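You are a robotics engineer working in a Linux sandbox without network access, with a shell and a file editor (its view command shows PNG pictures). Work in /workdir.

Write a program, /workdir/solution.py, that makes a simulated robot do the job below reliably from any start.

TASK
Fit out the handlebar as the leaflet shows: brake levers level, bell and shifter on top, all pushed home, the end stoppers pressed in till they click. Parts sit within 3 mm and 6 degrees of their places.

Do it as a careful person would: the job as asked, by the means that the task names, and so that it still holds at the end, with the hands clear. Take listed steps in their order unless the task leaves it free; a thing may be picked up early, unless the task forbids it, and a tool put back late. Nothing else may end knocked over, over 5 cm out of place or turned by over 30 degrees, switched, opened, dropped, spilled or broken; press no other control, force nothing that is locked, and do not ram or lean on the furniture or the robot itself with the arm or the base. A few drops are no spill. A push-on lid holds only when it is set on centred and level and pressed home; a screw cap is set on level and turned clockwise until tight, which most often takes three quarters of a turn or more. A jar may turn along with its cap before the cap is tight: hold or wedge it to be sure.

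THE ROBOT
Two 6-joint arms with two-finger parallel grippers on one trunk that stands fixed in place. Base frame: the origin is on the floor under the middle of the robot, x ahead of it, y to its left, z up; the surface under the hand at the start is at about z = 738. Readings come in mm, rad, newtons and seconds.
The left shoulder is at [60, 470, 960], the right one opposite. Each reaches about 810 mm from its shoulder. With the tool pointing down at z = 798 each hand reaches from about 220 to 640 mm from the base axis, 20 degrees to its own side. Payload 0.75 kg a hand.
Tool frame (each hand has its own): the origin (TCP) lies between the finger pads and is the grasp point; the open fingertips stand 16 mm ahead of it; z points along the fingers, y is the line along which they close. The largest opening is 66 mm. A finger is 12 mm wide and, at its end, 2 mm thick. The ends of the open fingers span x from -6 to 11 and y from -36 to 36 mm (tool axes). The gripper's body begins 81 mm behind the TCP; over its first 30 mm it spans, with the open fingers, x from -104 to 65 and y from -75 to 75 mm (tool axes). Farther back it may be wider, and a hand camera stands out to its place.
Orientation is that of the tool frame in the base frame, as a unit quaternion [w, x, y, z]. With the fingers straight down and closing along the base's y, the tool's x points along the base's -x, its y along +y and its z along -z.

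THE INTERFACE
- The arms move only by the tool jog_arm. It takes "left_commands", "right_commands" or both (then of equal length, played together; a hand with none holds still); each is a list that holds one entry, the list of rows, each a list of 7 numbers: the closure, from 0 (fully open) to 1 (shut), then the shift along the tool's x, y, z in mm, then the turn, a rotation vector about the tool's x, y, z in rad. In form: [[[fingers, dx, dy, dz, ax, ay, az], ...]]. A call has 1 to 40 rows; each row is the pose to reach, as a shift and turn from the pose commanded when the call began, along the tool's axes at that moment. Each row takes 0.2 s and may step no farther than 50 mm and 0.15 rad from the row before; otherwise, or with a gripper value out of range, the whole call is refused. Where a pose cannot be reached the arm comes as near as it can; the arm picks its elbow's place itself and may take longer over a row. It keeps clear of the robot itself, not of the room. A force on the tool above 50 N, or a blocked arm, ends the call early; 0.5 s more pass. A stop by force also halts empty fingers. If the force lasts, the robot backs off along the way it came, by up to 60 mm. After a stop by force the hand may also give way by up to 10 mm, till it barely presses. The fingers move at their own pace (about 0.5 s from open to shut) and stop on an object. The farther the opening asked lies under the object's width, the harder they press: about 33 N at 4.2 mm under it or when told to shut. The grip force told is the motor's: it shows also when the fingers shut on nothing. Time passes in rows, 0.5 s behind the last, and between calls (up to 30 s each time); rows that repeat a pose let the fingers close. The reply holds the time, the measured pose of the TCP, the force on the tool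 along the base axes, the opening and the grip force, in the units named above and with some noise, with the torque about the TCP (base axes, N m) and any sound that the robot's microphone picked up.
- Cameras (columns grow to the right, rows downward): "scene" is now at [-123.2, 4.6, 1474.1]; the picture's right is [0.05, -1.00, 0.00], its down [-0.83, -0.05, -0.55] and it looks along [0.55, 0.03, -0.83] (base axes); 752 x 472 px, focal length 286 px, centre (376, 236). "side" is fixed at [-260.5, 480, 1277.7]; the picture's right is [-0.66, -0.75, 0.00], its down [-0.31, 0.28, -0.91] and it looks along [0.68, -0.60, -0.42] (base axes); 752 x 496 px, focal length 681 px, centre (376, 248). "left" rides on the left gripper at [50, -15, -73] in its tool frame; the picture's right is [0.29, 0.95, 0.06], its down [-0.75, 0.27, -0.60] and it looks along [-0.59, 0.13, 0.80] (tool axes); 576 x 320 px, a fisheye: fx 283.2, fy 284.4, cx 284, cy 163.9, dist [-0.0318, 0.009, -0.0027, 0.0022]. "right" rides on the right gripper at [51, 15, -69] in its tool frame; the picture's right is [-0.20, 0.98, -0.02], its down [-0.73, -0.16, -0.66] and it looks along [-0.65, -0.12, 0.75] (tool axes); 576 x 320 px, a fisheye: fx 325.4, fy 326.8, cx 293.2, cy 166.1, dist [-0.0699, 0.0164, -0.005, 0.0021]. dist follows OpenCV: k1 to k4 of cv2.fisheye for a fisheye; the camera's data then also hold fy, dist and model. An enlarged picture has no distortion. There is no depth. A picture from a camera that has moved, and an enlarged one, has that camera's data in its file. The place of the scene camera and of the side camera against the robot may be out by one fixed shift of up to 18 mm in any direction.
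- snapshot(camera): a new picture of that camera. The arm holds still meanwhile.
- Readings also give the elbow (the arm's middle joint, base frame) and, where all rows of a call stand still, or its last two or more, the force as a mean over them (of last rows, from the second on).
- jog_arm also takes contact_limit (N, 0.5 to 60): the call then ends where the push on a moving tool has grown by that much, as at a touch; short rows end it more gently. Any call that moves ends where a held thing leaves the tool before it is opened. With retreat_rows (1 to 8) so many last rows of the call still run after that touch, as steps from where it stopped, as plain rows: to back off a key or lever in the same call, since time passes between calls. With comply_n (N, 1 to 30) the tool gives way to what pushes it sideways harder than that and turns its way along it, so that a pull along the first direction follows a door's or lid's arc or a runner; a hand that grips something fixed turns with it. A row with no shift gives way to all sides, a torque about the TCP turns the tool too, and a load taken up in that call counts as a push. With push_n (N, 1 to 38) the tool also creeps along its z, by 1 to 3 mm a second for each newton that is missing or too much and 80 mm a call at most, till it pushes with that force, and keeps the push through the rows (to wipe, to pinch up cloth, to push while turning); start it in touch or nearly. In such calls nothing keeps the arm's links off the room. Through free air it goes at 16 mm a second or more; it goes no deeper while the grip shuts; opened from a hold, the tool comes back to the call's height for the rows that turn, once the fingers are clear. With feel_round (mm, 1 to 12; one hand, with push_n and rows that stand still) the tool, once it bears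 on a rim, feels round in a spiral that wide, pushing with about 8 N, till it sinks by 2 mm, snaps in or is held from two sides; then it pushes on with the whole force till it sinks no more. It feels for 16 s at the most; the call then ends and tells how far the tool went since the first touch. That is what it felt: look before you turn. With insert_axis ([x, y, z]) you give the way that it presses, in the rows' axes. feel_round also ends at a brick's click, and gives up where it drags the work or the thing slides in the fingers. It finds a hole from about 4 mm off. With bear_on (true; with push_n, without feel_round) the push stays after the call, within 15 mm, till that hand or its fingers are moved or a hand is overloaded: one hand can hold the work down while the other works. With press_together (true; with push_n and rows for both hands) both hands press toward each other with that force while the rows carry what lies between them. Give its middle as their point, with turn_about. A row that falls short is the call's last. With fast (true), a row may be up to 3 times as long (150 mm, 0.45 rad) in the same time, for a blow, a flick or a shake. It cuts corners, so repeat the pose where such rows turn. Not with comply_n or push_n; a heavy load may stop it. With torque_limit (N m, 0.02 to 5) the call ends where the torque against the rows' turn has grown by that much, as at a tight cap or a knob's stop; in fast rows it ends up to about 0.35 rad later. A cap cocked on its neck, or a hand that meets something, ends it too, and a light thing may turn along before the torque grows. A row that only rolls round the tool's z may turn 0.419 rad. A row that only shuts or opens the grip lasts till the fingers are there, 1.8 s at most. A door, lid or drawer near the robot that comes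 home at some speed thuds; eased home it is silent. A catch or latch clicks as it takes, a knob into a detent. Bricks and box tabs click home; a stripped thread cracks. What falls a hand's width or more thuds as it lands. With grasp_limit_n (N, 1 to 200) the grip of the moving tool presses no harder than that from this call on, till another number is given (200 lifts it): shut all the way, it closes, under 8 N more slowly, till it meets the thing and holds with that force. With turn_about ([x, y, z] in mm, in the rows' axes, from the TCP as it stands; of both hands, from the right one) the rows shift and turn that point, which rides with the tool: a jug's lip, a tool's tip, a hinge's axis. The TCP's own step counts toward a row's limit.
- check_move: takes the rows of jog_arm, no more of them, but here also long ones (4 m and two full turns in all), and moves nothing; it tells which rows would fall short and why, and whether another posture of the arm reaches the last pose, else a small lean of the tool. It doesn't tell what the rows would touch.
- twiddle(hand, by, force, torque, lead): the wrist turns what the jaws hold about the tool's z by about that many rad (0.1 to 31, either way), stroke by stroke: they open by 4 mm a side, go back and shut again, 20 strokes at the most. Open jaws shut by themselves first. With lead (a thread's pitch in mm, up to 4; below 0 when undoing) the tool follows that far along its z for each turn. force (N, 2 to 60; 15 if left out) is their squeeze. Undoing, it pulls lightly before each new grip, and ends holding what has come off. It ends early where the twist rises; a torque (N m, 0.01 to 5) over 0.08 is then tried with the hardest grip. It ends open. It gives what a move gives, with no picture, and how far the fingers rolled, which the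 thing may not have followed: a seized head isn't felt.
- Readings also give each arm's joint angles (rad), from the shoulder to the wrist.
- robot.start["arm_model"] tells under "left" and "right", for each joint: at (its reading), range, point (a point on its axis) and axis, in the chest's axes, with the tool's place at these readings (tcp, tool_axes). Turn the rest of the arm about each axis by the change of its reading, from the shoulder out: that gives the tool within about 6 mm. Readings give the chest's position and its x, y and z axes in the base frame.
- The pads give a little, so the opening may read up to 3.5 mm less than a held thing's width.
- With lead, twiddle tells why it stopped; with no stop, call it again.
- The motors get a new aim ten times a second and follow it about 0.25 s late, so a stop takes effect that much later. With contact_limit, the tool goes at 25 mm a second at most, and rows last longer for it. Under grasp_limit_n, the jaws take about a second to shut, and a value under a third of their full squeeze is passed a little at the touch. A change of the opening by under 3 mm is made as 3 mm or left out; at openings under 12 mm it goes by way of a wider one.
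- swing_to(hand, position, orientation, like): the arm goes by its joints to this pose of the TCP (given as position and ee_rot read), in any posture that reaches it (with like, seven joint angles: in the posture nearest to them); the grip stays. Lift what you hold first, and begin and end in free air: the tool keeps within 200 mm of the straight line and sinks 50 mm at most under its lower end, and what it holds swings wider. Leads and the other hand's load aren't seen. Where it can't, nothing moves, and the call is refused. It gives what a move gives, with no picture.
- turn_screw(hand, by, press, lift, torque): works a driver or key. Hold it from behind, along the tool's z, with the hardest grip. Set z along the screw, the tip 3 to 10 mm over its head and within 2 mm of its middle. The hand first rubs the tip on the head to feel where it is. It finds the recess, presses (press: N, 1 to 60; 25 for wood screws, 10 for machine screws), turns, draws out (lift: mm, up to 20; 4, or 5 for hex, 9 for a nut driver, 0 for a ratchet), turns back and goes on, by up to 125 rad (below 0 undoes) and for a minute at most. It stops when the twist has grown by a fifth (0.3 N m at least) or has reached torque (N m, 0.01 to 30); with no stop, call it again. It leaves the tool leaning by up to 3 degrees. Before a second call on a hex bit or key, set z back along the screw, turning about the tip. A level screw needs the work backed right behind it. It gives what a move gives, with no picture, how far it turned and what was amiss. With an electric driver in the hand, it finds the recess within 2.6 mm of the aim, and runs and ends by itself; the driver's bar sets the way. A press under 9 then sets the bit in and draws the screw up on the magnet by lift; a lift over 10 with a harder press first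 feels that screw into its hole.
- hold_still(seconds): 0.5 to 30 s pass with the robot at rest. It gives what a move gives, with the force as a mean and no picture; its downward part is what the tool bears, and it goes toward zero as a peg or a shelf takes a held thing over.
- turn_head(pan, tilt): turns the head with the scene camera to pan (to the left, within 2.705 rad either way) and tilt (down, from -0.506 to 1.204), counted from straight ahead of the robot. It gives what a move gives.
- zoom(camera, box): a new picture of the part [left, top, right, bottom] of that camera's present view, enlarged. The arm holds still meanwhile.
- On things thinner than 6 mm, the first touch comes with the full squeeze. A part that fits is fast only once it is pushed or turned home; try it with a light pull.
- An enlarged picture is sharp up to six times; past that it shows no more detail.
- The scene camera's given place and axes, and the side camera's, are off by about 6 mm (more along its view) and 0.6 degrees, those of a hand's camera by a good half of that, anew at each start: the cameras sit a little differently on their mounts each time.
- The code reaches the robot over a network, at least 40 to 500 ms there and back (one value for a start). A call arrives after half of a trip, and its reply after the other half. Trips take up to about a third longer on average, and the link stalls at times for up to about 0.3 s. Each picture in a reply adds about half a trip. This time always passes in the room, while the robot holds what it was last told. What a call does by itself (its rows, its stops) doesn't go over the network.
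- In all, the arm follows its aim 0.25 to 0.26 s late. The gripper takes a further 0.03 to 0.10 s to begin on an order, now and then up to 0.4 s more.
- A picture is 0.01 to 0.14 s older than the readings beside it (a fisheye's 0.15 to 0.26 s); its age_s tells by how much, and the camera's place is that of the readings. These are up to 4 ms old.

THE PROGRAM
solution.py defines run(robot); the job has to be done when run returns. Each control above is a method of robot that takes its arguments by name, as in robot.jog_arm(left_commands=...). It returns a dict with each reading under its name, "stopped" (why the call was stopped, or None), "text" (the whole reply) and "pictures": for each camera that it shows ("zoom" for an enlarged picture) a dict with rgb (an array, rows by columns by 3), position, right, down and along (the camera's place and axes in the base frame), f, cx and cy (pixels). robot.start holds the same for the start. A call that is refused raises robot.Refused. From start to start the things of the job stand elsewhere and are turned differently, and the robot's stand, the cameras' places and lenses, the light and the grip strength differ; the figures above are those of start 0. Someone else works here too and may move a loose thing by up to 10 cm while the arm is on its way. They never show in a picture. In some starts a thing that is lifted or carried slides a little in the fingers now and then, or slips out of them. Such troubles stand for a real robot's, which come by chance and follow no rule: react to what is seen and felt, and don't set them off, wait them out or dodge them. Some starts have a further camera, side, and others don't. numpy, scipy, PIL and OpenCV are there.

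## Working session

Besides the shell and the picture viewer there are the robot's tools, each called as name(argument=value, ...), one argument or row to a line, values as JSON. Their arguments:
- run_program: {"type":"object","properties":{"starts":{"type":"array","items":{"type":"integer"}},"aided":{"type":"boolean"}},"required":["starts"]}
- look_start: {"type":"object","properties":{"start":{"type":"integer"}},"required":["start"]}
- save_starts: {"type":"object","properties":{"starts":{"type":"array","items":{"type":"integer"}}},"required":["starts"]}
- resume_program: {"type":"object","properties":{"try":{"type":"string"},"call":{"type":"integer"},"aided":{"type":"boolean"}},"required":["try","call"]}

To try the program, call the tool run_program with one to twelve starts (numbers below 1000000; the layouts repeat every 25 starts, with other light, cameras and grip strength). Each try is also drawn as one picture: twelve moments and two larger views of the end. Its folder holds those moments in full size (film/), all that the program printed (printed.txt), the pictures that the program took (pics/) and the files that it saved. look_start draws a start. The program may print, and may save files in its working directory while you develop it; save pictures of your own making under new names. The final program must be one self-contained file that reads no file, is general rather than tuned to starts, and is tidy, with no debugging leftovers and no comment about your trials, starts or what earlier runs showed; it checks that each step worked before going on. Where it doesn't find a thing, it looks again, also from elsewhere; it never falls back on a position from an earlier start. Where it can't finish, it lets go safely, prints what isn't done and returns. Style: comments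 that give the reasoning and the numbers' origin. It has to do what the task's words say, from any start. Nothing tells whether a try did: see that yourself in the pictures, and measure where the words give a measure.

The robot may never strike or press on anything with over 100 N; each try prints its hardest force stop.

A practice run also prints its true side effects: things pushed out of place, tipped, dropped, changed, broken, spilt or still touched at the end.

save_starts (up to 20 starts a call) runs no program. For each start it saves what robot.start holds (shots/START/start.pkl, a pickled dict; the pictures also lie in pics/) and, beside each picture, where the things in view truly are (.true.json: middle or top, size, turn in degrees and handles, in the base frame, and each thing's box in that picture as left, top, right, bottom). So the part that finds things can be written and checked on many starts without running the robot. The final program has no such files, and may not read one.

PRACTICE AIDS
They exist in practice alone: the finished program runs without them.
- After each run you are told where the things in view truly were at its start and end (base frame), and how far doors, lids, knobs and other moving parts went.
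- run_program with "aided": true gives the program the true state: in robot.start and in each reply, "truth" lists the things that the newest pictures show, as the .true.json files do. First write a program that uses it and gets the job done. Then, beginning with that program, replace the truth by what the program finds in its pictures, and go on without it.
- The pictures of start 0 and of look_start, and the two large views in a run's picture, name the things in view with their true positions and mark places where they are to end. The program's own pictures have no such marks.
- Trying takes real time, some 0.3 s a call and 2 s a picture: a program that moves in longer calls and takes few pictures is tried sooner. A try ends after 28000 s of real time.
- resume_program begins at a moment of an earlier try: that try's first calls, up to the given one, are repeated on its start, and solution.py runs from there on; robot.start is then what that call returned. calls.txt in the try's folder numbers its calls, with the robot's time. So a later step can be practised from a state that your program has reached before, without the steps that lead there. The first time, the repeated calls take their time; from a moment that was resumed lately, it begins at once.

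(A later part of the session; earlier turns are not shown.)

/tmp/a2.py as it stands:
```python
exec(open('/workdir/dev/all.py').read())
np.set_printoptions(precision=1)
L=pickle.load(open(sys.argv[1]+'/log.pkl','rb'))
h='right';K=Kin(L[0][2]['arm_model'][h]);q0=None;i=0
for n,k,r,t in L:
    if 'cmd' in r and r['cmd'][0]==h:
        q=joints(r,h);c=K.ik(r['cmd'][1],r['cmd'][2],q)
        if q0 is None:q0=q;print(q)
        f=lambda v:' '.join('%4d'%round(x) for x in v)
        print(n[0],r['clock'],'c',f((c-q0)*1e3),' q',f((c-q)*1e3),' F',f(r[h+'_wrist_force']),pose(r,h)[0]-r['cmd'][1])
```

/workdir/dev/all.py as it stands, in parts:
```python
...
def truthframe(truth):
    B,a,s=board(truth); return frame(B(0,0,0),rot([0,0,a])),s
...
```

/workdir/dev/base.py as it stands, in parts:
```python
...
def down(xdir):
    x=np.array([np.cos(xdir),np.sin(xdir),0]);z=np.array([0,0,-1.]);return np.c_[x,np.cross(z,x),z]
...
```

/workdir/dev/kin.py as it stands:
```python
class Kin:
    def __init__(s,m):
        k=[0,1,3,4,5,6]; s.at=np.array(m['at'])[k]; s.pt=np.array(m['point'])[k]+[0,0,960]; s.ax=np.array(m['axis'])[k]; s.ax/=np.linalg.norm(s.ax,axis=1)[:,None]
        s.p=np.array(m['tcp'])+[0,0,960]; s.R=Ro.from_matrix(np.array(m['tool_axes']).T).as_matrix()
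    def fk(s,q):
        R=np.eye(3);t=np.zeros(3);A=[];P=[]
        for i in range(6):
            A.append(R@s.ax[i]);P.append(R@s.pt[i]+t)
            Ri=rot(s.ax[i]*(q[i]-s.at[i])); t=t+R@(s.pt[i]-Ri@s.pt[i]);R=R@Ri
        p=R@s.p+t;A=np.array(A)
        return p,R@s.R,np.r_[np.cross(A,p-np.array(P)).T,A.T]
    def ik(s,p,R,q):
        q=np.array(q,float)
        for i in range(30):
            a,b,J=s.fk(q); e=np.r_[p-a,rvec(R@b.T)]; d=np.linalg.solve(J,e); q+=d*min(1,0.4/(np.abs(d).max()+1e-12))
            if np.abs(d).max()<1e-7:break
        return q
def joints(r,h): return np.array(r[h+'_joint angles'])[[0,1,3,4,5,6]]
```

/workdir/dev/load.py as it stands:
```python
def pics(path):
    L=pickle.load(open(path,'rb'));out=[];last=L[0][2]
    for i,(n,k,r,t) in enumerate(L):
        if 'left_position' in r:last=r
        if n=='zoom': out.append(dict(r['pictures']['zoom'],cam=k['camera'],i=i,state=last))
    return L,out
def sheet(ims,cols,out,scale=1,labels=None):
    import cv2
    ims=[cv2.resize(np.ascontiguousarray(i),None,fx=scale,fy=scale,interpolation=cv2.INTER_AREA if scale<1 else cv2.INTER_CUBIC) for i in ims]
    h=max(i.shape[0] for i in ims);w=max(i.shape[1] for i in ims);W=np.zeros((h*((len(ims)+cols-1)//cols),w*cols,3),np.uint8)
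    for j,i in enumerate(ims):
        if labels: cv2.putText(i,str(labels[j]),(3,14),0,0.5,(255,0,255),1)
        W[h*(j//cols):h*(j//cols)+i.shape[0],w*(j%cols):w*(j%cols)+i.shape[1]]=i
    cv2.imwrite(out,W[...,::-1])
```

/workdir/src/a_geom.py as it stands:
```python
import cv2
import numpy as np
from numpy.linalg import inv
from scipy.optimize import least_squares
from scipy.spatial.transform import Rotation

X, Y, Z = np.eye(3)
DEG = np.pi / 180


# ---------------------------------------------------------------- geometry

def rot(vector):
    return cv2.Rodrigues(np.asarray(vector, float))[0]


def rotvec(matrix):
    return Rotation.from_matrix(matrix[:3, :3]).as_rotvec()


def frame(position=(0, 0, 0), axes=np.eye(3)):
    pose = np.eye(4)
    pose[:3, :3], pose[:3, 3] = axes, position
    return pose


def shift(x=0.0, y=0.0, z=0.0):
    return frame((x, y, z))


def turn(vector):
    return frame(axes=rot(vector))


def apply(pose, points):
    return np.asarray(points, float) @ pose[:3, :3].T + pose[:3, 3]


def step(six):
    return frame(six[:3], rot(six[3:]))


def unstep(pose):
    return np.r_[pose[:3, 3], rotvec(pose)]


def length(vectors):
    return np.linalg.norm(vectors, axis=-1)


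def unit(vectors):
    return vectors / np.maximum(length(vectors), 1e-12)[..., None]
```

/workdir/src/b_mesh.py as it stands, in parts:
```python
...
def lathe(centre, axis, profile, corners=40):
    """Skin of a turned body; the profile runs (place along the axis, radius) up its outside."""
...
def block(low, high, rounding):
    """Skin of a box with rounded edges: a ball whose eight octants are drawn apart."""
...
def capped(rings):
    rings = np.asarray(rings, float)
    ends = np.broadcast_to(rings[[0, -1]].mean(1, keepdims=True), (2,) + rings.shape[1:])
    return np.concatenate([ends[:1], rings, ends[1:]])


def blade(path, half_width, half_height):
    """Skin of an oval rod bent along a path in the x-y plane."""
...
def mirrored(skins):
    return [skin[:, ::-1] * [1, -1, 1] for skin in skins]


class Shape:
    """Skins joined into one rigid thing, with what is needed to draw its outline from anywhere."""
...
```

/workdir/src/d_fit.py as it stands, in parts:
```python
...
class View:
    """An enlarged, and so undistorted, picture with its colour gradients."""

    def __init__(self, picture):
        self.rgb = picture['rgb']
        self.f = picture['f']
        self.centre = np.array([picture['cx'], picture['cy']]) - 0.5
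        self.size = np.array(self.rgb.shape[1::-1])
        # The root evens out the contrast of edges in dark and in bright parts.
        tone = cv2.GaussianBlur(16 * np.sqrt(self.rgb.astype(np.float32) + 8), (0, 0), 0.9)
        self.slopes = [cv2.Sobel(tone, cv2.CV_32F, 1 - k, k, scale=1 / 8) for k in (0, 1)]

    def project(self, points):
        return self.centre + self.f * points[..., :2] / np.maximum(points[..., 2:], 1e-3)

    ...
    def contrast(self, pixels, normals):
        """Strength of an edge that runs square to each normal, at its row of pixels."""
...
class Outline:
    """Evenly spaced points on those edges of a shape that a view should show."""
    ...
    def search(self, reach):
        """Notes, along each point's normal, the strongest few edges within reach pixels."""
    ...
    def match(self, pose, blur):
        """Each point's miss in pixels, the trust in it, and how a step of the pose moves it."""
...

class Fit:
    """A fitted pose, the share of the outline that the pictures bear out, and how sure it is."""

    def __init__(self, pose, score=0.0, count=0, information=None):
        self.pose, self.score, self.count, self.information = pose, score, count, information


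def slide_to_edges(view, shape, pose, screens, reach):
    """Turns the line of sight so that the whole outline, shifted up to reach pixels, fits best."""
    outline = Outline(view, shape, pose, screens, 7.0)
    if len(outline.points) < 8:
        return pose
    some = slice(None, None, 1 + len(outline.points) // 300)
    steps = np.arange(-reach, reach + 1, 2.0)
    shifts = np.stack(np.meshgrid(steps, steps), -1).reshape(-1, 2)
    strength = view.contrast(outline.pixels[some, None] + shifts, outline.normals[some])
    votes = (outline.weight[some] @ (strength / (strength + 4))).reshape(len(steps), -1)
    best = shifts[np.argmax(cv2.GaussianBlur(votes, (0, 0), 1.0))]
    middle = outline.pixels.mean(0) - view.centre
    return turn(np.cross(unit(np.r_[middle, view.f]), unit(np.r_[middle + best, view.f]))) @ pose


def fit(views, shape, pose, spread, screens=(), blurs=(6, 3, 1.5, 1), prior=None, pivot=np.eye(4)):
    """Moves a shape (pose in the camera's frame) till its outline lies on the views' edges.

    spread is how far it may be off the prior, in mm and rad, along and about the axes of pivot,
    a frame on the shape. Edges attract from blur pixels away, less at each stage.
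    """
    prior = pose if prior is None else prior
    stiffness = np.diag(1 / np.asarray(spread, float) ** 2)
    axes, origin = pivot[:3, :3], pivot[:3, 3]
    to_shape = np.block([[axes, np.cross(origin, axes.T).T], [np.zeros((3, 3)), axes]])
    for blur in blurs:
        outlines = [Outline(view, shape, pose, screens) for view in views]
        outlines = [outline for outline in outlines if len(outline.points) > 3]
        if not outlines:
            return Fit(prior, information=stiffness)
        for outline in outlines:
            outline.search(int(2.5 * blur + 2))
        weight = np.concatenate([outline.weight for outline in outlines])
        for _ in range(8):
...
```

run_program(
  starts=[9],
  aided=true,
)

```text
start 9: the program ran to its end; ended at 116 s after 75 calls; force stops 0; side effects: none; picture: runs/010_start9/film.png
truly, at the start (base frame, mm): grip collar middle [327.0, 131.0, 784.0], turned 4.0 degrees; handlebar grip middle [320.0, 234.0, 784.0], turned -176.0 degrees; grip collar middle [343.0, -105.0, 784.0], turned 4.0 degrees; handlebar grip middle [350.0, -209.0, 784.0], turned -176.0 degrees; brake lever middle [431.0, 219.0, 788.0], turned 8.0 degrees; bicycle bell middle [400.0, 86.0, 790.0], turned 4.0 degrees; bar end stopper middle [332.0, 57.0, 784.0], turned 4.0 degrees; brake lever middle [458.0, -178.0, 788.0], turned 0.0 degrees; thumb shifter middle [402.0, -52.0, 785.0], turned 4.0 degrees; bar end stopper middle [338.0, -32.0, 784.0], turned 4.0 degrees; handlebar board middle [453.0, 21.0, 762.0], turned -86.0 degrees; handlebar stand middle [527.0, 26.0, 833.0], turned -86.0 degrees
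truly, at the end (base frame, mm): grip collar middle [327.0, 131.0, 784.0], turned 4.0 degrees; handlebar grip middle [320.0, 234.0, 784.0], turned -176.0 degrees; grip collar middle [343.0, -105.0, 784.0], turned 4.0 degrees; handlebar grip middle [350.0, -209.0, 784.0], turned -176.0 degrees; brake lever middle [431.0, 219.0, 788.0], turned 8.0 degrees; bicycle bell middle [400.0, 86.0, 790.0], turned 4.0 degrees; bar end stopper middle [332.0, 57.0, 784.0], turned 4.0 degrees; brake lever middle [458.0, -178.0, 788.0], turned 0.0 degrees; thumb shifter middle [402.0, -52.0, 785.0], turned 4.0 degrees; bar end stopper middle [338.0, -32.0, 784.0], turned 4.0 degrees; yellow cycling jersey middle [586.0, -475.0, 781.0], its own corners (two of the hem, then the upper outer ends) [[615.0, -533.0, 748.0], [565.0, -486.0, 748.0], [590.0, -369.0, 748.0], [624.0, -448.0, 747.0]], the middle of its top edge [607.0, -458.0, 823.0], 17% lying open; folded yellow jersey middle [515.0, -734.0, 777.0], turned -85.0 degrees; folded yellow jersey middle [524.0, -729.0, 757.0], turned -87.0 degrees; handlebar stand middle [527.0, 26.0, 833.0], turned -86.0 degrees; handlebar board middle [453.0, 21.0, 762.0], turned -86.0 degrees
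right hand would fall short: row 2, 3 (row 2: the arm would meet the robot's body; short by 14.0 mm and 0.0 rad; no clear posture reaches the last pose from here)
```

```bash
cd /workdir && python /tmp/a2.py $(ls -d runs/* | tail -1) | cut -c1-7,40-200 | tr -s ' '
```

```text
[ 0. 
s 2.7 cq -5 -4 -6 2 3 -5 F 1 1 4 [-1.1 1.9 -3. ]
j 3.8 cq -3 -3 -18 2 8 -2 F -15 0 -3 [-3.3 1.6 -6.3]
j 4.8 cq -3 -3 -18 2 8 -2 F -15 -1 -3 [-2.8 1.5 -6.1]
j 5.8 cq -3 -3 -18 2 9 -2 F -16 0 -3 [-2.8 1.3 -6.7]
j 6.8 cq -3 -4 -17 2 9 -2 F -16 0 -3 [-2.6 1.5 -6.9]
j 7.8 cq -3 -3 -16 2 6 -2 F -17 0 -3 [-2.6 1.5 -6.2]
j 8.8 cq -3 -2 -17 2 8 -2 F -16 0 -2 [-2.8 1.6 -5.9]
j 9.9 cq -3 0 -23 2 11 -2 F -16 0 -3 [-3.1 1.6 -6.7]
j 10.9 q -3 -1 -19 2 8 -2 F -17 1 -2 [-2.8 1.4 -6.5]
j 11.9 q -3 -3 -20 2 9 -2 F -17 0 -3 [-2.9 1.5 -7. ]
j 12.9 q -3 -3 -18 2 6 -2 F -17 1 -3 [-2.7 1.4 -6.4]
j 14.5 q -3 0 -22 2 10 -2 F -18 1 -3 [-3.1 1.6 -6.6]
j 16.1 q -3 -3 -16 2 7 -2 F -17 -1 -3 [-2.4 1.4 -6.5]
j 17.7 q -3 -1 -19 2 9 -2 F -17 0 -3 [-2.5 1.5 -6.8]
j 19.3 q -3 1 -23 2 9 -2 F -18 0 -3 [-3.2 1.4 -6.5]
j 21.0 q -3 -2 -22 2 10 -2 F -19 0 -3 [-3. 1.5 -7.4]
j 22.6 q -3 -4 -19 2 9 -2 F -19 0 -3 [-2.3 1.5 -7.6]
j 24.2 q -3 -3 -19 2 10 -2 F -18 1 -4 [-2.4 1.5 -7.2]
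j 25.8 q -3 -2 -20 2 10 -2 F -19 0 -3 [-2.6 1.7 -7.4]
j 27.4 q -3 -6 -12 2 4 -2 F -18 0 -4 [-1.8 1.7 -6.9]
j 29.1 q -3 -3 -16 2 7 -2 F -20 0 -4 [-1.9 1.4 -6.8]
j 30.1 q -2 -46 3 1 -4 -2 F 17 0 0 [ -1.2 1.1 -22. ]
j 32.1 q -2 -35 -10 1 3 0 F -4 0 -5 [ -2.8 0.5 -20.1]
j 34.1 q -2 -28 -12 1 3 0 F 2 0 -2 [ -2.8 0.8 -16.6]
j 36.2 q 0 -20 -13 1 4 0 F -3 0 -2 [ -2.8 0.1 -13.7]
j 38.2 q 0 -13 -12 1 4 0 F -7 0 -1 [-2.6 0. -9.6]
j 40.2 q 0 -5 -12 1 3 0 F -14 1 -2 [-2.4 0. -6.5]
j 42.2 q 0 -6 -11 1 5 0 F -16 0 -3 [-1.8 0. -6.2]
j 44.3 q 0 -6 -11 1 3 0 F -16 1 -3 [-2. -0.1 -6.1]
j 46.3 q 0 -7 -13 1 4 0 F -6 0 1 [-2.1 0.2 -6.4]
j 48.3 q 0 -6 -10 1 3 0 F -15 0 -4 [-2.2 0. -6.6]
j 50.5 q 0 -5 -14 1 4 0 F -15 -1 -3 [-2.5 0. -6.7]
j 52.5 q 0 -7 -10 1 1 -7 F -14 -1 -2 [-2.4 0. -6.7]
j 54.5 q 0 -2 -19 1 7 -7 F -13 0 -3 [-3.2 0. -6.9]
j 56.6 q 0 -8 -7 1 -2 -9 F -10 0 -1 [-2.4 0. -6.3]
j 58.6 q 0 -7 -13 1 2 -2 F -14 0 -2 [-2.4 0. -7. ]
j 60.6 q 0 -3 -18 1 6 -2 F -11 -1 0 [-2.8 -0.1 -6.6]
j 62.6 q 0 -11 -5 1 -3 -9 F -2 0 1 [-2.1 0. -7. ]
j 64.6 q 0 -5 -13 1 2 -7 F -16 0 -3 [-2.5 0. -6.8]
j 66.7 q 0 -7 -11 1 2 -7 F -3 0 2 [-2.3 -0.1 -7. ]
j 68.7 q 0 -3 -18 1 7 -9 F -16 0 -3 [-2.8 0. -6.7]
j 70.7 q 0 -11 -2 1 -5 -7 F -3 0 2 [-2. -0.1 -6.8]
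j 71.8 q 1 -51 9 1 -7 -4 F 16 0 0 [ -0.5 -0.2 -21.1]
j 74.2 q 1 -38 -9 2 -2 -4 F -2 0 -5 [ -3.9 -0.2 -21.2]
j 76.6 q 0 -31 -9 2 2 -4 F -6 0 -4 [ -3. -0.2 -18.3]
j 79.0 q 0 -24 -10 2 1 -4 F -8 -1 -4 [ -2.6 0. -14.7]
j 81.5 q 0 -17 -12 2 2 -4 F -11 0 -3 [ -2.6 -0.2 -11.9]
j 83.9 q 0 -11 -13 2 2 -4 F -13 0 -3 [-2.8 -0.3 -8.6]
j 86.3 q 0 -6 -12 2 1 -4 F -14 0 -3 [-2.7 -0.2 -5.8]
j 88.7 q 0 -6 -10 2 1 -4 F -14 0 -2 [-2.6 0. -6.2]
j 91.1 q 0 -6 -11 2 1 -4 F -15 1 -3 [-2.6 0.1 -6.3]
j 93.5 q 0 -5 -16 2 3 -4 F -14 0 -2 [-3. -0.2 -6.3]
j 96.0 q 0 -5 -15 2 5 -4 F -15 -1 -4 [-3.1 0. -6.9]
j 97.0 q 0 -4 -12 2 3 -4 F -16 0 -2 [-2.6 0.1 -6.2]
j 98.0 q 0 -8 -10 2 1 -4 F -16 0 -1 [-2.3 0. -6.7]
j 99.0 q 0 -8 -10 2 2 -4 F -16 0 -2 [-2.3 -0.1 -6.7]
j 100.0 q 0 -4 -14 2 2 -4 F -16 0 -3 [-3.1 0. -6.3]
j 101.0 q 0 -8 -9 2 1 -4 F -16 0 -4 [-2.1 -0.1 -6.1]
j 102.1 q 0 -5 -12 2 1 -4 F -16 -1 -2 [-2.7 -0.2 -6.1]
j 103.1 q 0 -5 -11 2 0 -4 F -18 0 -3 [-2.6 -0.1 -5.8]
j 104.1 q 0 -8 -9 2 -1 -4 F -17 0 -3 [-2.1 0. -6.4]
j 105.1 q 0 -5 -13 2 0 -4 F -17 0 -3 [-3. 0. -6.2]
j 106.1 q 0 -6 -13 2 1 -4 F -18 0 -3 [-2.6 -0.2 -6.8]
j 107.1 q 1 -47 10 2 -8 -4 F 15 0 0 [ -0.5 -0.4 -19.7]
s 108.0 q 1 -39 -8 2 -3 -4 F 6 0 -3 [ -3.5 0. -20.5]
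s 108.8 q 1 -32 -13 2 2 -4 F -4 -1 -5 [ -4. -0.2 -18.7]
s 109.6 q 1 -25 -11 2 3 -4 F -8 -1 -5 [ -3. -0.3 -14.9]
s 110.4 q 1 -18 -12 2 2 -4 F -10 0 -3 [ -3.2 -0.1 -11.9]
s 111.2 q 1 -11 -13 2 3 -4 F -12 -1 -3 [-3.1 -0.1 -8.7]
s 112.1 q 1 -5 -12 2 0 -4 F -14 0 -2 [-2.9 -0.3 -5.6]
s 112.9 q 0 -5 -12 2 0 -4 F -15 0 -3 [-3.1 0. -5.8]
s 113.7 q 0 -5 -10 2 1 -4 F -15 -1 -3 [-2.7 -0.2 -5.6]
s 114.5 q 0 -7 -8 2 0 -4 F -15 0 -2 [-2.3 -0.1 -5.6]
s 115.4 q 0 -4 -13 2 2 -4 F -14 1 -4 [-3.2 0. -6. ]
```

```bash
cd /workdir && cat > /tmp/a5.py <<'E'
exec(open('/workdir/dev/all.py').read())
np.set_printoptions(precision=0)
def aik(K,T):
    # analytic seed: wrist centre
    w0=inv(frame(K.p,K.R))@np.r_[K.pt[4],1];w=(T@w0)[:3]-K.pt[1]
    l1=length(K.pt[2]-K.pt[1]);l2=length(K.pt[4]-K.pt[2]);d=length(w)
    if d>l1+l2: return np.array([0,0,-(d-l1-l2),0,0,0])
    q=K.at.copy();T0=frame(K.p,K.R)
    def wc(q):
        p,R,J=K.fk(q);c=p+R@w0[:3];return c,J[:3,:3]+np.cross(J[3:,:3].T,c-p).T
    for i in range(40):
        c,J=wc(q);d=np.linalg.solve(J,w+K.pt[1]-c);q[:3]+=d*min(1,.3/(abs(d).max()+1e-12))
        if abs(d).max()<1e-5:break
    q[3:]=0;p,R,J=K.fk(q);a,b=J[3:,3],J[3:,4];B=np.c_[a,b,np.cross(a,b)]
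    e=Rotation.from_matrix(B.T@T[:3,:3]@R.T@B).as_euler('XYX');q[3:]=e*[1,1,np.sign(J[3:,5]@a)]
    return np.degrees(q)
def O(sg,ro,th,sp=0): return rot([0,-ro*DEG,0])@rot([-sg*th*DEG,0,0])@down(sg*(90+sp)*DEG)
lay=[]
for st in range(25):
    s0=pickle.load(open(f'shots/{st}/start.pkl','rb'));tr=json.load(open(f'shots/{st}/pics/000_scene.true.json'))['things']
    Tb,s=truthframe(tr);s*=600/620
    for h,sg in(('left',1),('right',-1)): lay.append((st,sg,Kin(s0['arm_model'][h]),Tb,s))
def Q(l,T):
    T=T.copy();T[:3,3]*=l[4];return aik(l[2],l[3]@T)
if __name__=='__main__':
  K=lay[0][2];print(length(K.pt[2]-K.pt[1]),length(K.pt[4]-K.pt[2]),length(K.p-K.pt[4]))
  def show(name,f):
    q=np.array([Q(l,f(l[1])) for l in lay]);ok=q[:,2]>0
    print('%-28s'%name,'unreach',(~ok).sum(),'sh max',q[ok,1].max().round(),'elb',np.sort(q[:,2])[[0,3,25]],'|j4|',np.sort(abs(q[ok,3]))[[-1,-4]],'j5',np.sort(q[ok,4])[[0,3,-1]],'j6',np.sort(q[ok,5])[[0,-1]])
  for th in(-10,0,10,20):
    g=lambda sg:frame(axes=O(sg,55,th))
    show(f'lever pick {th}',lambda sg:frame((-37,sg*166,30),rot(np.array([sg*18.5,22.5,0])*DEG))@g(sg))
    for y in(270,170,94):show(f'lever {y} {th}',lambda sg:shift(95,sg*y,126)@g(sg))
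  for ro in(15,25,35):
    g=lambda sg:frame((0,0,33),O(sg,ro,0,90))
    show(f'bell pick {ro}',lambda sg:shift(-45,sg*60,22)@g(sg))
    for y in(270,111):show(f'bell {y} {ro}',lambda sg:shift(95,sg*y,126)@g(sg))
  for ro,th in((0,0),(15,0),(30,0),(0,25),(15,25),(30,25)):
    g=lambda sg:frame((0,0,8),O(sg,ro,th))
    for y in(50,200):show(f'A pick {y} {ro} {th}',lambda sg:shift(-120,sg*y,26)@g(sg))
    for y in(300,124):show(f'A {y} {ro} {th}',lambda sg:shift(95,sg*y,126)@g(sg))
E
python /tmp/a5.py
```

```text
305.83016528786044 299.9512793771682 199.8126372379885
lever pick -10               unreach 0 sh max 62.0 elb [51. 66. 92.] |j4| [63. 60.] j5 [47. 50. 74.] j6 [-31.  14.]
lever 270 -10                unreach 0 sh max 48.0 elb [ 67.  86. 109.] |j4| [112. 104.] j5 [25. 30. 55.] j6 [-9. 46.]
lever 170 -10                unreach 0 sh max 63.0 elb [37. 60. 91.] |j4| [91. 86.] j5 [34. 39. 63.] j6 [-21.  36.]
lever 94 -10                 unreach 3 sh max 70.0 elb [-33.  25.  74.] |j4| [80. 76.] j5 [41. 46. 71.] j6 [-21.  29.]
lever pick 0                 unreach 0 sh max 55.0 elb [ 62.  76. 100.] |j4| [67. 63.] j5 [35. 39. 61.] j6 [-31.  17.]
lever 270 0                  unreach 0 sh max 44.0 elb [ 74.  94. 114.] |j4| [136. 130.] j5 [15. 20. 45.] j6 [-7. 65.]
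lever 170 0                  unreach 0 sh max 56.0 elb [52. 71. 99.] |j4| [109. 101.] j5 [21. 27. 51.] j6 [-18.  48.]
lever 94 0                   unreach 1 sh max 62.0 elb [-7. 48. 83.] |j4| [93. 87.] j5 [27. 33. 57.] j6 [-15.  37.]
lever pick 10                unreach 0 sh max 50.0 elb [ 71.  83. 107.] |j4| [78. 68.] j5 [22. 26. 48.] j6 [-36.  23.]
lever 270 10                 unreach 0 sh max 42.0 elb [ 79.  99. 117.] |j4| [174. 171.] j5 [11. 13. 36.] j6 [ -6. 110.]
lever 170 10                 unreach 0 sh max 51.0 elb [ 61.  80. 106.] |j4| [138. 133.] j5 [11. 16. 41.] j6 [-20.  70.]
lever 94 10                  unreach 0 sh max 64.0 elb [36. 60. 90.] |j4| [115. 106.] j5 [15. 20. 45.] j6 [-31.  54.]
lever pick 20                unreach 0 sh max 47.0 elb [ 77.  89. 112.] |j4| [101.  81.] j5 [ 9. 13. 34.] j6 [-46.  38.]
lever 270 20                 unreach 0 sh max 42.0 elb [ 81. 103. 118.] |j4| [179. 177.] j5 [ 3. 13. 33.] j6 [-173.  146.]
lever 170 20                 unreach 0 sh max 49.0 elb [ 66.  86. 109.] |j4| [179. 172.] j5 [ 8. 11. 32.] j6 [-37. 127.]
lever 94 20                  unreach 0 sh max 59.0 elb [47. 67. 97.] |j4| [169. 148.] j5 [ 9. 12. 34.] j6 [-40.  94.]
bell pick 15                 unreach 1 sh max 67.0 elb [-15.  41.  78.] |j4| [21. 20.] j5 [37. 41. 77.] j6 [48. 82.]
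bell 270 15                  unreach 1 sh max 50.0 elb [-26.  57.  81.] |j4| [13. 11.] j5 [45. 46. 75.] j6 [11. 53.]
bell 111 15                  unreach 11 sh max 65.0 elb [-98. -49.  52.] |j4| [13. 13.] j5 [55. 58. 89.] j6 [27. 61.]
bell pick 25                 unreach 0 sh max 67.0 elb [30. 54. 85.] |j4| [41. 38.] j5 [33. 35. 67.] j6 [ 53. 101.]
bell 270 25                  unreach 0 sh max 59.0 elb [27. 69. 91.] |j4| [27. 23.] j5 [33. 36. 71.] j6 [14. 66.]
bell 111 25                  unreach 4 sh max 60.0 elb [-70. -25.  65.] |j4| [26. 24.] j5 [44. 47. 79.] j6 [33. 69.]
bell pick 35                 unreach 0 sh max 60.0 elb [46. 63. 90.] |j4| [63. 57.] j5 [29. 34. 59.] j6 [ 65. 118.]
bell 270 35                  unreach 0 sh max 48.0 elb [ 51.  79. 100.] |j4| [46. 44.] j5 [21. 25. 50.] j6 [22. 84.]
bell 111 35                  unreach 4 sh max 50.0 elb [-43.  -2.  73.] |j4| [43. 40.] j5 [36. 39. 63.] j6 [44. 84.]
A pick 50 0 0                unreach 1 sh max 67.0 elb [-8. 44. 80.] |j4| [0. 0.] j5 [42. 45. 82.] j6 [-48. -14.]
A pick 200 0 0               unreach 0 sh max 45.0 elb [ 74.  87. 111.] |j4| [0. 0.] j5 [30. 31. 61.] j6 [-65. -19.]
A 300 0 0                    unreach 3 sh max 52.0 elb [-59.  43.  70.] |j4| [0. 0.] j5 [57. 60. 85.] j6 [-84. -51.]
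A 124 0 0                    unreach 22 sh max 62.0 elb [-131.  -74.   30.] |j4| [0. 0.] j5 [65. 68. 94.] j6 [-65. -37.]
A pick 50 15 0               unreach 0 sh max 60.0 elb [45. 61. 88.] |j4| [25. 23.] j5 [33. 36. 67.] j6 [-34.   5.]
A pick 200 15 0              unreach 0 sh max 39.0 elb [ 87.  98. 120.] |j4| [38. 34.] j5 [19. 23. 43.] j6 [-45.  10.]
A 300 15 0                   unreach 1 sh max 47.0 elb [-10.  66.  86.] |j4| [14. 11.] j5 [39. 41. 67.] j6 [-82. -38.]
A 124 15 0                   unreach 6 sh max 63.0 elb [-87. -36.  58.] |j4| [14. 14.] j5 [50. 53. 86.] j6 [-63. -29.]
A pick 50 30 0               unreach 0 sh max 56.0 elb [59. 69. 95.] |j4| [56. 52.] j5 [29. 35. 61.] j6 [-18.  31.]
A pick 200 30 0              unreach 0 sh max 36.0 elb [ 98. 107. 126.] |j4| [90. 86.] j5 [16. 21. 44.] j6 [-11.  54.]
A 300 30 0                   unreach 0 sh max 49.0 elb [ 52.  82. 100.] |j4| [39. 36.] j5 [20. 24. 52.] j6 [-77. -13.]
A 124 30 0                   unreach 4 sh max 51.0 elb [-45.  -0.  75.] |j4| [38. 34.] j5 [35. 39. 62.] j6 [-51. -12.]
A pick 50 0 25               unreach 0 sh max 54.0 elb [ 59.  74. 100.] |j4| [55. 49.] j5 [14. 18. 52.] j6 [-93. -31.]
A pick 200 0 25              unreach 0 sh max 39.0 elb [ 89. 105. 124.] |j4| [86. 74.] j5 [13. 17. 44.] j6 [-130.  -74.]
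A 300 0 25                   unreach 1 sh max 55.0 elb [-34.  56.  83.] |j4| [32. 31.] j5 [47. 53. 81.] j6 [-105.  -77.]
A 124 0 25                   unreach 4 sh max 63.0 elb [-88. -18.  58.] |j4| [30. 28.] j5 [46. 50. 81.] j6 [-84. -55.]
A pick 50 15 25              unreach 0 sh max 48.0 elb [ 73.  85. 107.] |j4| [177.  79.] j5 [ 2.  4. 32.] j6 [-170.  144.]
A pick 200 15 25             unreach 0 sh max 34.0 elb [101. 113. 133.] |j4| [174. 145.] j5 [ 2.  4. 23.] j6 [-177.  174.]
A 300 15 25                  unreach 0 sh max 58.0 elb [34. 76. 96.] |j4| [40. 38.] j5 [28. 35. 69.] j6 [-120.  -84.]
A 124 15 25                  unreach 2 sh max 66.0 elb [-45.  40.  75.] |j4| [30. 27.] j5 [28. 33. 71.] j6 [-91. -48.]
A pick 50 30 25              unreach 0 sh max 45.0 elb [ 83.  93. 113.] |j4| [173. 148.] j5 [ 6.  8. 27.] j6 [-35. 131.]
A pick 200 30 25             unreach 0 sh max 33.0 elb [110. 119. 138.] |j4| [180. 178.] j5 [ 5. 10. 35.] j6 [-156.  150.]
A 300 30 25                  unreach 0 sh max 46.0 elb [ 61.  90. 108.] |j4| [68. 63.] j5 [ 7. 14. 42.] j6 [-148.  -86.]
A 124 30 25                  unreach 1 sh max 51.0 elb [-5. 60. 89.] |j4| [42. 31.] j5 [ 8. 13. 39.] j6 [-107.  -23.]
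```

```bash
cd /workdir && cat > src/c_kit.py <<'E'


# The kit, measured in pictures. It comes a few percent larger or smaller as a whole, so it is
# given in its own millimetres, in which the board is 310 by 620. The kit's frame lies in the
# middle of the board's top, x away from the robot, y to the left. A part's frame lies in the
# middle of its ring (the stopper's under its head), turned as it sits on the bar's left half.

ORIGIN = np.zeros(3)
BAR = np.array([95.3, 0, 125.8])
BAR_END, BAR_SHOULDER, BAR_RADIUS = 238.4, 85.1, 11.1


def ring(width):
    half = [(0, 11.42), (1 - width / 2, 11.42), (-width / 2, 12.4), (-width / 2, 15.45)]
    return lathe(ORIGIN, Y, half + [(-along, radius) for along, radius in half[::-1]])


def stand_skins():
    tube = [(22, 15.9), (44, 15.9), (BAR_SHOULDER, 13.25), (BAR_SHOULDER, BAR_RADIUS), (150, BAR_RADIUS),
            (200, BAR_RADIUS), (BAR_END - 1.35, BAR_RADIUS), (BAR_END, 10.3), (BAR_END, 9.25), (150, 9.25)]
    post = [(14.4, 22), (29.7, 22), (29.7, 14.3), (105.8, 14.3), (105.8, 19.4), (145, 19.4), (145, 16),
            (149.2, 16), (149.2, 0)]
    return [block((-155, -310, -0.6), (155, 310, 0), 0.25), block((10, -119.7, 0), (140, 119.7, 14.4), 1.5),
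            lathe(40.1 * X, Z, post), block((52, -14, 111.8), (83, 14, 139.8), 3),
            rod(BAR, Y, -22, 22, 20.5, 40), lathe(BAR, Y, tube), lathe(BAR, -Y, tube)]


def lever_skins():
    return [ring(17.9), block((13.5, -8.5, -7.8), (49.5, 8.5, 7.8), 2),
            block((30.5, 5.6, -7.7), (53.6, 21.7, 7.7), 3),
            lathe(41 * X, Y, [(-30, 0), (-30, 5), (-21, 5), (-21, 3), (-8.5, 3)], 20),
            blade([(44, 18.6), (60.2, 33.9), (60, 86.5), (68.8, 104.6)], 2.5, 6)]


def footed_ring():
    return [ring(15.8), block((-11, -8.4, -22), (11, 8.4, -13.5), 1)]


def bell_skins():
    dome = [(20.9, 0), (20.9, 22.45), (27.6, 22.45), (35.6, 19.3), (41.3, 10.8), (44.1, 3), (44.1, 0)]
    return footed_ring() + [lathe(ORIGIN, Z, dome), block((-31, -4, 17), (-8, 4, 20.5), 1)]


def shifter_skins():
    dial = [(19.1, 0), (19.1, 17), (32.4, 17), (33.45, 16.55), (33.9, 15.5), (33.9, 0)]
    return footed_ring() + [lathe(ORIGIN, Z, dial), block((-39.9, -5.9, 23.3), (-12, 5.9, 30.8), 2.5)]


def grip_skins():
    end = [(0, 11.6), (-54.1, 11.6), (-54.1, 15.2), (-51.9, 15.75)]
    ribs = [(crest + along, radius) for crest in np.linspace(-49, 49, 18)
            for along, radius in ((-1.9, 14.95), (-0.6, 15.8), (0.6, 15.8), (1.9, 14.95))]
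    return [lathe(ORIGIN, Y, end + ribs + [(-along, radius) for along, radius in end[::-1]], 32)]


def stopper_skins():
    barbs = [(crest + along, radius) for crest in (-15, -10, -5) for along, radius in ((0, 8.8), (2.5, 8.45))]
    head = [(0, 8.45), (0, 15.5), (7.05, 15.5), (9.6, 9.3), (9.7, 0)]
    return [lathe(ORIGIN, Y, [(-18, 0), (-18, 7.35)] + barbs + head)]


def finger_skins(sections):
    """One shut finger in true mm and tool axes, from sections (z, x from, x to, y from, y to)."""
    return [capped([[(x1, y1, z), (x0, y1, z), (x0, y0, z), (x1, y0, z)] for z, x0, x1, y0, y1 in sections])]


STAND = Shape(stand_skins())
FINGER_TIP = [(-26, -17.8, 14.9, 3.95, 20), (16, -3.2, 7, 0, 0.1)]
FINGER_ROOT = [(-81, -24, 20, 8, 28), (-56, -29, 26, 6.5, 27), (-44, -25, 28, 5.4, 26), (-35, -21.5, 26, 4.6, 25),
               (-30, -19.7, 17.5, 4.1, 23)]
FINGERS = {1: Shape(finger_skins(FINGER_ROOT + FINGER_TIP)),
           -1: Shape(mirrored(finger_skins(FINGER_ROOT + FINGER_TIP)))}
E
python - <<'E'
s=open('/workdir/src/d_fit.py').read()
i=s.index('class Fit:')
s=s[:i]+'''class Fit:
    """A fitted pose, its scatter, and the share and number of outline points that lie on edges."""

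    def __init__(self, pose, scatter, score=0.0, count=0):
        self.pose, self.scatter, self.score, self.count = pose, scatter, score, count


def scatter_of(mm, degrees):
    """Covariance of a pose that is unsure by so much along and about its three axes."""
    return np.diag(np.r_[np.ones(3) * mm, np.ones(3) * degrees * DEG] ** 2)


def fit(view, shape, prior, scatter, screens=(), start=None, blurs=(6, 3, 1.5, 1)):
    """Moves a shape (poses in the camera's frame) till its outline lies on the view's edges.

    scatter tells how far it may be off the prior. Edges attract from blur pixels away, less at
    each stage; screens are other shapes, with their poses, that may hide some of it.
    """
    pose = prior if start is None else start
    stiffness = inv(scatter)
    for blur in blurs:
        outline = Outline(view, shape, pose, screens, 4 + blur)
        if len(outline.points) < 8:
            return Fit(prior, scatter)
        outline.search(int(2.5 * blur + 2))
        for _ in range(7):
            miss, trust, slope = outline.match(pose, blur)
            # Neighbouring points err alike, so each counts for a quarter of a measurement.
            weighted = slope.T * (outline.weight * trust / (trust + 0.2) / (2 * blur) ** 2)
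            information = weighted @ slope + stiffness
            pull = weighted @ miss + stiffness @ unstep(inv(pose) @ prior)
            pose = pose @ step(np.linalg.solve(information, pull))
    return Fit(pose, inv(information), np.average(trust, weights=outline.weight), outline.weight @ trust)


def best_fit(view, shape, prior, scatter, screens=(), tries=8):
    """The best of several fits from scattered starts: one alone may catch the wrong edges."""
    draws = np.random.default_rng(0).normal(size=(tries, 6)) @ np.linalg.cholesky(scatter).T
    starts = [prior] + [prior @ step(draw) for draw in draws[1:]]
    rough = [fit(view, shape, prior, scatter, screens, start, (10, 5, 2.5)) for start in starts]
    return fit(view, shape, prior, scatter, screens, max(rough, key=lambda f: f.score).pose, (2, 1.3, 1))


def sweep(view, camera, shape, poses, reach, most=4):
    """Shifts each pose over a level grid, reach mm each way, and gives the likeliest places."""
    found = []
    for pose in poses:
        seen = inv(camera) @ pose
        outline = Outline(view, shape, seen, (), 2.5)
        if len(outline.points) < 8:
            continue
        some = slice(None, None, 1 + len(outline.points) // 200)
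        steps = np.arange(-reach, reach, 1.5 * length(seen[:3, 3]) / view.f)
        shifts = np.stack(np.meshgrid(steps, steps, 0), -1).reshape(-1, 3)
        pixels = view.project(apply(seen, outline.points[some])[:, None] + shifts @ camera[:3, :3])
        strength = view.contrast(pixels, outline.normals[some])
        votes = np.average(strength / (strength + 4), 0, outline.weight[some])
        found.append((votes.max(), frame(shifts[votes.argmax()]) @ pose))
    return [pose for _, pose in sorted(found, key=lambda vote: -vote[0])[:most]]
'''
s=s.replace('''    def __init__(self, picture):
        self.rgb = picture['rgb']
        self.f = picture['f']
        self.centre = np.array([picture['cx'], picture['cy']]) - 0.5
''','''    def __init__(self, picture, scale=1.0):
        self.picture = picture
        self.rgb = cv2.resize(picture['rgb'], None, fx=scale, fy=scale, interpolation=cv2.INTER_AREA)
        self.f = scale * picture['f']
        self.centre = scale * np.array([picture['cx'], picture['cy']]) - 0.5
''')
open('/workdir/src/d_fit.py','w').write(s)
s=open('/workdir/src/a_geom.py').read()
s=s.replace('''def step(six):
    return frame(six[:3], rot(six[3:]))


def unstep(pose):
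    return np.r_[pose[:3, 3], rotvec(pose)]
''','''def step(six):
    """The screw motion that shifts by six[:3] while it turns by six[3:]."""
    return frame(rot(six[3:] / 2) @ six[:3], rot(six[3:]))


def unstep(pose):
    turned = rotvec(pose)
    return np.r_[rot(-turned / 2) @ pose[:3, 3], turned]
''')
open('/workdir/src/a_geom.py','w').write(s)
E
cp -r dev dev_old; cat > dev/lib.py <<'E'
import sys,json,glob,time,pickle,os
for f in sorted(glob.glob('/workdir/src/*.py'))+['/workdir/dev/load.py']: exec(compile(open(f).read(),f,'exec'))
np.set_printoptions(suppress=True,linewidth=200,precision=2)
def campose(p): return frame(p['position'],Rotation.from_matrix(np.c_[p['right'],p['down'],p['along']]).as_matrix())
def draw(view,items,gam=0.7,sc=1,screens=()):
    im=cv2.resize((255*(view.rgb/255.)**gam).astype(np.uint8),None,fx=sc,fy=sc,interpolation=cv2.INTER_CUBIC)
    for i,(sh,T) in enumerate(items):
        o=Outline(view,sh,T,[x for j,x in enumerate(items) if j!=i]+list(screens),5/sc)
        for p,r in zip(o.pixels,o.rim):
            u,v=np.round((p+.5)*sc-.5).astype(int); im[v:v+2,u:u+2]=(255,0,0) if r else (0,255,255)
    return im
def truthframe(truth):
    b=[x for x in truth if x['name']=='handlebar board'][0];st=[x for x in truth if x['name']=='handlebar stand'][0]
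    return frame(b['centre'][:2]+[st['foot_top_z'][0]],rot([0,0,(b['yaw']+90)*DEG])),b['size'][0]/620
E
cat > /tmp/a6.py <<'E'
exec(open('/workdir/dev/lib.py').read())
def survey(p):
    cam=campose(p);best=None
    rough=View(p,160/p['f']);v=View(p)
    poses=[shift(430,y,z)@turn(a*DEG*Z) for y in(-100,100) for z in(690,715,740) for a in range(-24,25,3)]
    fs=[fit(v,STAND,inv(cam)@c,scatter_of(20,(1,1,3))) for c in sweep(rough,cam,STAND,poses,105)]
    f=max(fs,key=lambda f:f.score);return f,fs
for st in range(25):
    s0=pickle.load(open(f'shots/{st}/start.pkl','rb'));tr=json.load(open(f'shots/{st}/pics/000_scene.true.json'))['things']
    Tb,s=truthframe(tr);p=s0['pictures']['scene'];t=time.time();f,fs=survey(p)
    T=f.pose.copy();T[:3,3]*=s;e=unstep(inv(Tb)@campose(p)@T)
    print(st,'%.1f'%(time.time()-t),np.array([f.score for f in fs]),e[:3],e[3:]/DEG,round(s,3),Tb[2,3],p['f'],p.get('dist'))
E
python /tmp/a6.py
```

```text
0 1.3 [0.69 0.7  0.7  0.7 ] [  9.62 -14.14   3.51] [-0.53  0.15 -0.01] 0.979 750.0 285.6 None
1 1.2 [0.68 0.67 0.67 0.68] [ -6.32   3.19 -13.88] [-0.18  0.31 -0.24] 0.969 760.0 388.7 None
2 1.3 [0.67 0.67 0.68 0.68] [-3.42  3.74 -3.62] [0.18 0.33 0.22] 0.935 756.0 291.7 None
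3 1.2 [0.67 0.67 0.69 0.67] [  1.27 -11.15  -3.97] [ 0.08  0.11 -0.02] 0.984 753.0 316.4 None
4 1.2 [0.72 0.71 0.73 0.71] [-3.1   9.7  -8.16] [0.14 0.16 0.26] 0.952 748.0 356.6 None
5 1.2 [0.68 0.69 0.68 0.68] [-15.36  -9.97   3.65] [-0.33  0.   -0.07] 0.934 757.0 339.6 None
6 1.2 [0.68 0.68 0.68 0.68] [-3.11 -2.57  3.55] [0.24 0.44 0.3 ] 0.989 747.0 370.7 None
7 1.2 [0.73 0.74 0.73 0.72] [-9.6   3.24  3.95] [-0.35  0.35  0.01] 0.966 751.0 285.4 None
8 1.3 [0.69 0.7  0.69 0.69] [-3.73 -4.88  0.64] [ 0.37 -0.18 -0.  ] 0.953 744.0 313.8 None
9 1.3 [0.67 0.66 0.66 0.66] [-0.18 -4.6  -2.99] [ 0.03 -0.02  0.29] 0.987 758.0 363.1 None
10 1.3 [0.71 0.72 0.71 0.71] [ 20.7   -5.95 -15.77] [-0.23  0.21  0.43] 0.974 750.0 357.2 None
11 1.3 [0.73 0.72 0.73 0.72] [ 9.22 -7.03 -0.89] [-0.51 -0.42  0.11] 0.927 752.0 318.5 None
12 1.3 [0.66 0.66 0.66 0.67] [11.08  4.37 -9.51] [-0.21 -0.12 -0.07] 0.979 747.0 283.4 None
13 1.3 [0.76 0.75 0.76 0.76] [10.48  9.98 -8.64] [0.06 0.02 0.35] 0.937 757.0 363.4 None
14 1.3 [0.75 0.75 0.76 0.75] [ 3.91 -5.84 -1.77] [-0.31  0.37  0.48] 0.934 742.0 378.4 None
15 1.3 [0.66 0.65 0.66 0.65] [-9.12 -3.87  3.12] [-0.26 -0.13  0.03] 0.989 752.0 363.5 None
16 1.3 [0.69 0.71 0.7  0.69] [ 3.99 11.88  3.21] [ 0.69 -0.11 -0.83] 0.944 746.0 335.0 None
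17 1.3 [0.7  0.69 0.71 0.7 ] [-2.01  3.77 -6.78] [ 0.68  0.27 -0.16] 0.926 756.0 380.5 None
18 1.2 [0.63 0.65 0.63 0.66] [ -2.39   2.14 -15.3 ] [-0.13  0.12  0.41] 0.95 754.0 300.8 None
19 1.3 [0.72 0.72 0.73 0.72] [-7.61 -1.74 -2.06] [0.36 0.23 0.36] 0.924 745.0 327.0 None
20 1.3 [0.71 0.71 0.72 0.72] [-0.05  1.55 -3.76] [-0.19  0.4   0.55] 0.989 744.0 319.8 None
21 1.2 [0.74 0.75 0.76 0.74] [ -1.38 -20.08 -10.89] [-0.24  0.27  0.08] 0.94 760.0 344.3 None
22 1.2 [0.69 0.68 0.66 0.67] [ 5.93 -5.45 -5.53] [-0.38  0.06  0.07] 0.945 743.0 296.3 None
23 1.2 [0.71 0.73 0.7  0.7 ] [  3.49   5.05 -21.54] [ 0.51  0.53 -0.66] 0.981 744.0 346.9 None
24 1.2 [0.7  0.7  0.71 0.7 ] [13.37  3.   -6.37] [0.02 0.15 0.1 ] 0.942 759.0 365.0 None
```

```bash
cd /workdir && ls src dev && cat > /tmp/a7.py <<'E'
exec(open('/workdir/dev/lib.py').read())
s0=pickle.load(open('shots/0/start.pkl','rb'))
for k,p in s0['pictures'].items(): print(k,{a:b for a,b in p.items() if a!='rgb'})
L=pickle.load(open('runs/007_start9/log.pkl','rb'))
for n,k,r,t in L[:12]:
    if n=='zoom': print(k,list(r.keys()),{a:b for a,b in r['pictures']['zoom'].items() if a!='rgb'},r['text'][:300])
print(L[1][2].keys())
E
python /tmp/a7.py
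```

```text
dev:
D.json
all.py
base.py
bundle.py
e1.py
e2.py
e3.py
e4.py
kin.py
lib.py
load.py
models.py

src:
a_geom.py
b_mesh.py
c_kit.py
d_fit.py
scene {'position': array([-123.2,    4.6, 1474.1]), 'right': array([ 0.05, -1.  ,  0.  ]), 'down': array([-0.83, -0.05, -0.55]), 'along': array([ 0.55,  0.03, -0.83]), 'f': 285.6, 'cx': 376.0, 'cy': 236.0, 'age_s': 0.089}
right {'position': array([ 266.5, -144.8, 1112.2]), 'right': array([0.2 , 0.98, 0.  ]), 'down': array([ 0.73, -0.16,  0.66]), 'along': array([ 0.65, -0.13, -0.75]), 'f': 325.4, 'cx': 293.2, 'cy': 166.1, 'fy': 326.8, 'dist': array([-0.07,  0.02, -0.01,  0.  ]), 'model': 'fisheye', 'age_s': 0.259}
left {'position': array([ 213. ,  112. , 1166.9]), 'right': array([-0.29,  0.96, -0.05]), 'down': array([0.76, 0.26, 0.6 ]), 'along': array([ 0.59,  0.13, -0.8 ]), 'f': 283.2, 'cx': 284.0, 'cy': 163.9, 'fy': 284.4, 'dist': array([-0.03,  0.01, -0.  ,  0.  ]), 'model': 'fisheye', 'age_s': 0.187}
side {'position': array([-260.5,  480. , 1277.7]), 'right': array([-0.66, -0.75,  0.  ]), 'down': array([-0.31,  0.28, -0.91]), 'along': array([ 0.68, -0.6 , -0.42]), 'f': 681.4, 'cx': 376.0, 'cy': 248.0, 'age_s': 0.102}
{'camera': 'scene', 'box': [196, 123, 556, 349]} ['stopped', 'text', '2.09 times; it has an f, cx and cy of its own', 'truth', 'pictures'] {'position': array([-114.3,   -0.2, 1484.4]), 'right': array([-0., -1.,  0.]), 'down': array([-0.76,  0.  , -0.65]), 'along': array([ 0.65, -0.  , -0.76]), 'f': 758.4, 'cx': 376.0, 'cy': 236.0, 'age_s': 0.027} 2.09 times; it has an f, cx and cy of its own
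{'camera': 'left', 'box': [88, 0, 488, 320]} ['stopped', 'text', '1.01 times; it has an f, cx and cy of its own', 'truth', 'pictures', 'tag'] {'position': array([ 428.6,  367.8, 1069.3]), 'right': array([ 0.96,  0.27, -0.02]), 'down': array([ 0.22, -0.77,  0.59]), 'along': array([ 0.15, -0.58, -0.8 ]), 'f': 295.7, 'cx': 291.1, 'cy': 299.0, 'age_s': 0.206} 1.01 times; it has an f, cx and cy of its own
{'camera': 'left', 'box': [88, 0, 488, 320]} ['stopped', 'text', '1.01 times; it has an f, cx and cy of its own', 'truth', 'pictures', 'tag'] {'position': array([314.6, 320. , 923.1]), 'right': array([ 0.96,  0.27, -0.01]), 'down': array([ 0.22, -0.77,  0.59]), 'along': array([ 0.15, -0.58, -0.8 ]), 'f': 295.7, 'cx': 291.1, 'cy': 299.0, 'age_s': 0.198} 1.01 times; it has an f, cx and cy of its own
{'camera': 'left', 'box': [88, 0, 488, 320]} ['stopped', 'text', '1.01 times; it has an f, cx and cy of its own', 'truth', 'pictures', 'tag'] {'position': array([300.4, 204.8, 892.4]), 'right': array([ 0.96,  0.26, -0.09]), 'down': array([ 0.22, -0.53,  0.82]), 'along': array([ 0.17, -0.81, -0.56]), 'f': 295.7, 'cx': 291.1, 'cy': 299.0, 'age_s': 0.179} 1.01 times; it has an f, cx and cy of its own
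dict_keys(['stopped', 'text', 'clock', 'left_position', 'left_ee_rot', 'left_wrist_force', 'left_wrist_torque', 'left_grip_width', 'left_grasp_force', 'left_joint angles', 'left_elbow', 'right_position', 'right_ee_rot', 'right_wrist_force', 'right_wrist_torque', 'right_grip_width', 'right_grasp_force', 'right_joint angles', 'right_elbow', 'chest position', 'chest axes', 'head pan, tilt', 'truth', 'pictures', 'cmd'])
```

```bash
cd /workdir && ls runs/007_start9/pics | head -12; ls runs/007_start9/pics | wc -l; du -sh runs/007_start9/*; df -h /workdir | tail -1; head -8 runs/007_start9/calls.txt; cat runs/007_start9/pics/$(ls runs/007_start9/pics | grep zoom.json | head -2 | tail -1)
```

```text
000_left.json
000_left.png
000_right.json
000_right.png
000_scene.json
000_scene.png
000_side.json
000_side.png
005_scene.json
005_scene.png
006_zoom.json
006_zoom.png
116
4.0K	runs/007_start9/calls.txt
3.0M	runs/007_start9/film
1.4M	runs/007_start9/film.png
56M	runs/007_start9/log.pkl
24M	runs/007_start9/pics
8.0K	runs/007_start9/printed.txt
8.0K	runs/007_start9/solution.py
/dev/vda        252G  4.3G   77G   6% /
1 2.5 s swing_to
2 5.1 s swing_to
3 6.2 s turn_head
4 6.4 s snapshot
5 6.5 s zoom
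6 8.6 s jog_arm
7 8.8 s zoom
8 11.1 s jog_arm
{"position": [428.6, 367.8, 1069.3], "right": [0.9635, 0.2673, -0.0168], "down": [0.2247, -0.7726, 0.5937], "along": [0.1457, -0.5759, -0.8044], "f": 295.7, "cx": 291.1, "cy": 299.0, "age_s": 0.206}
```

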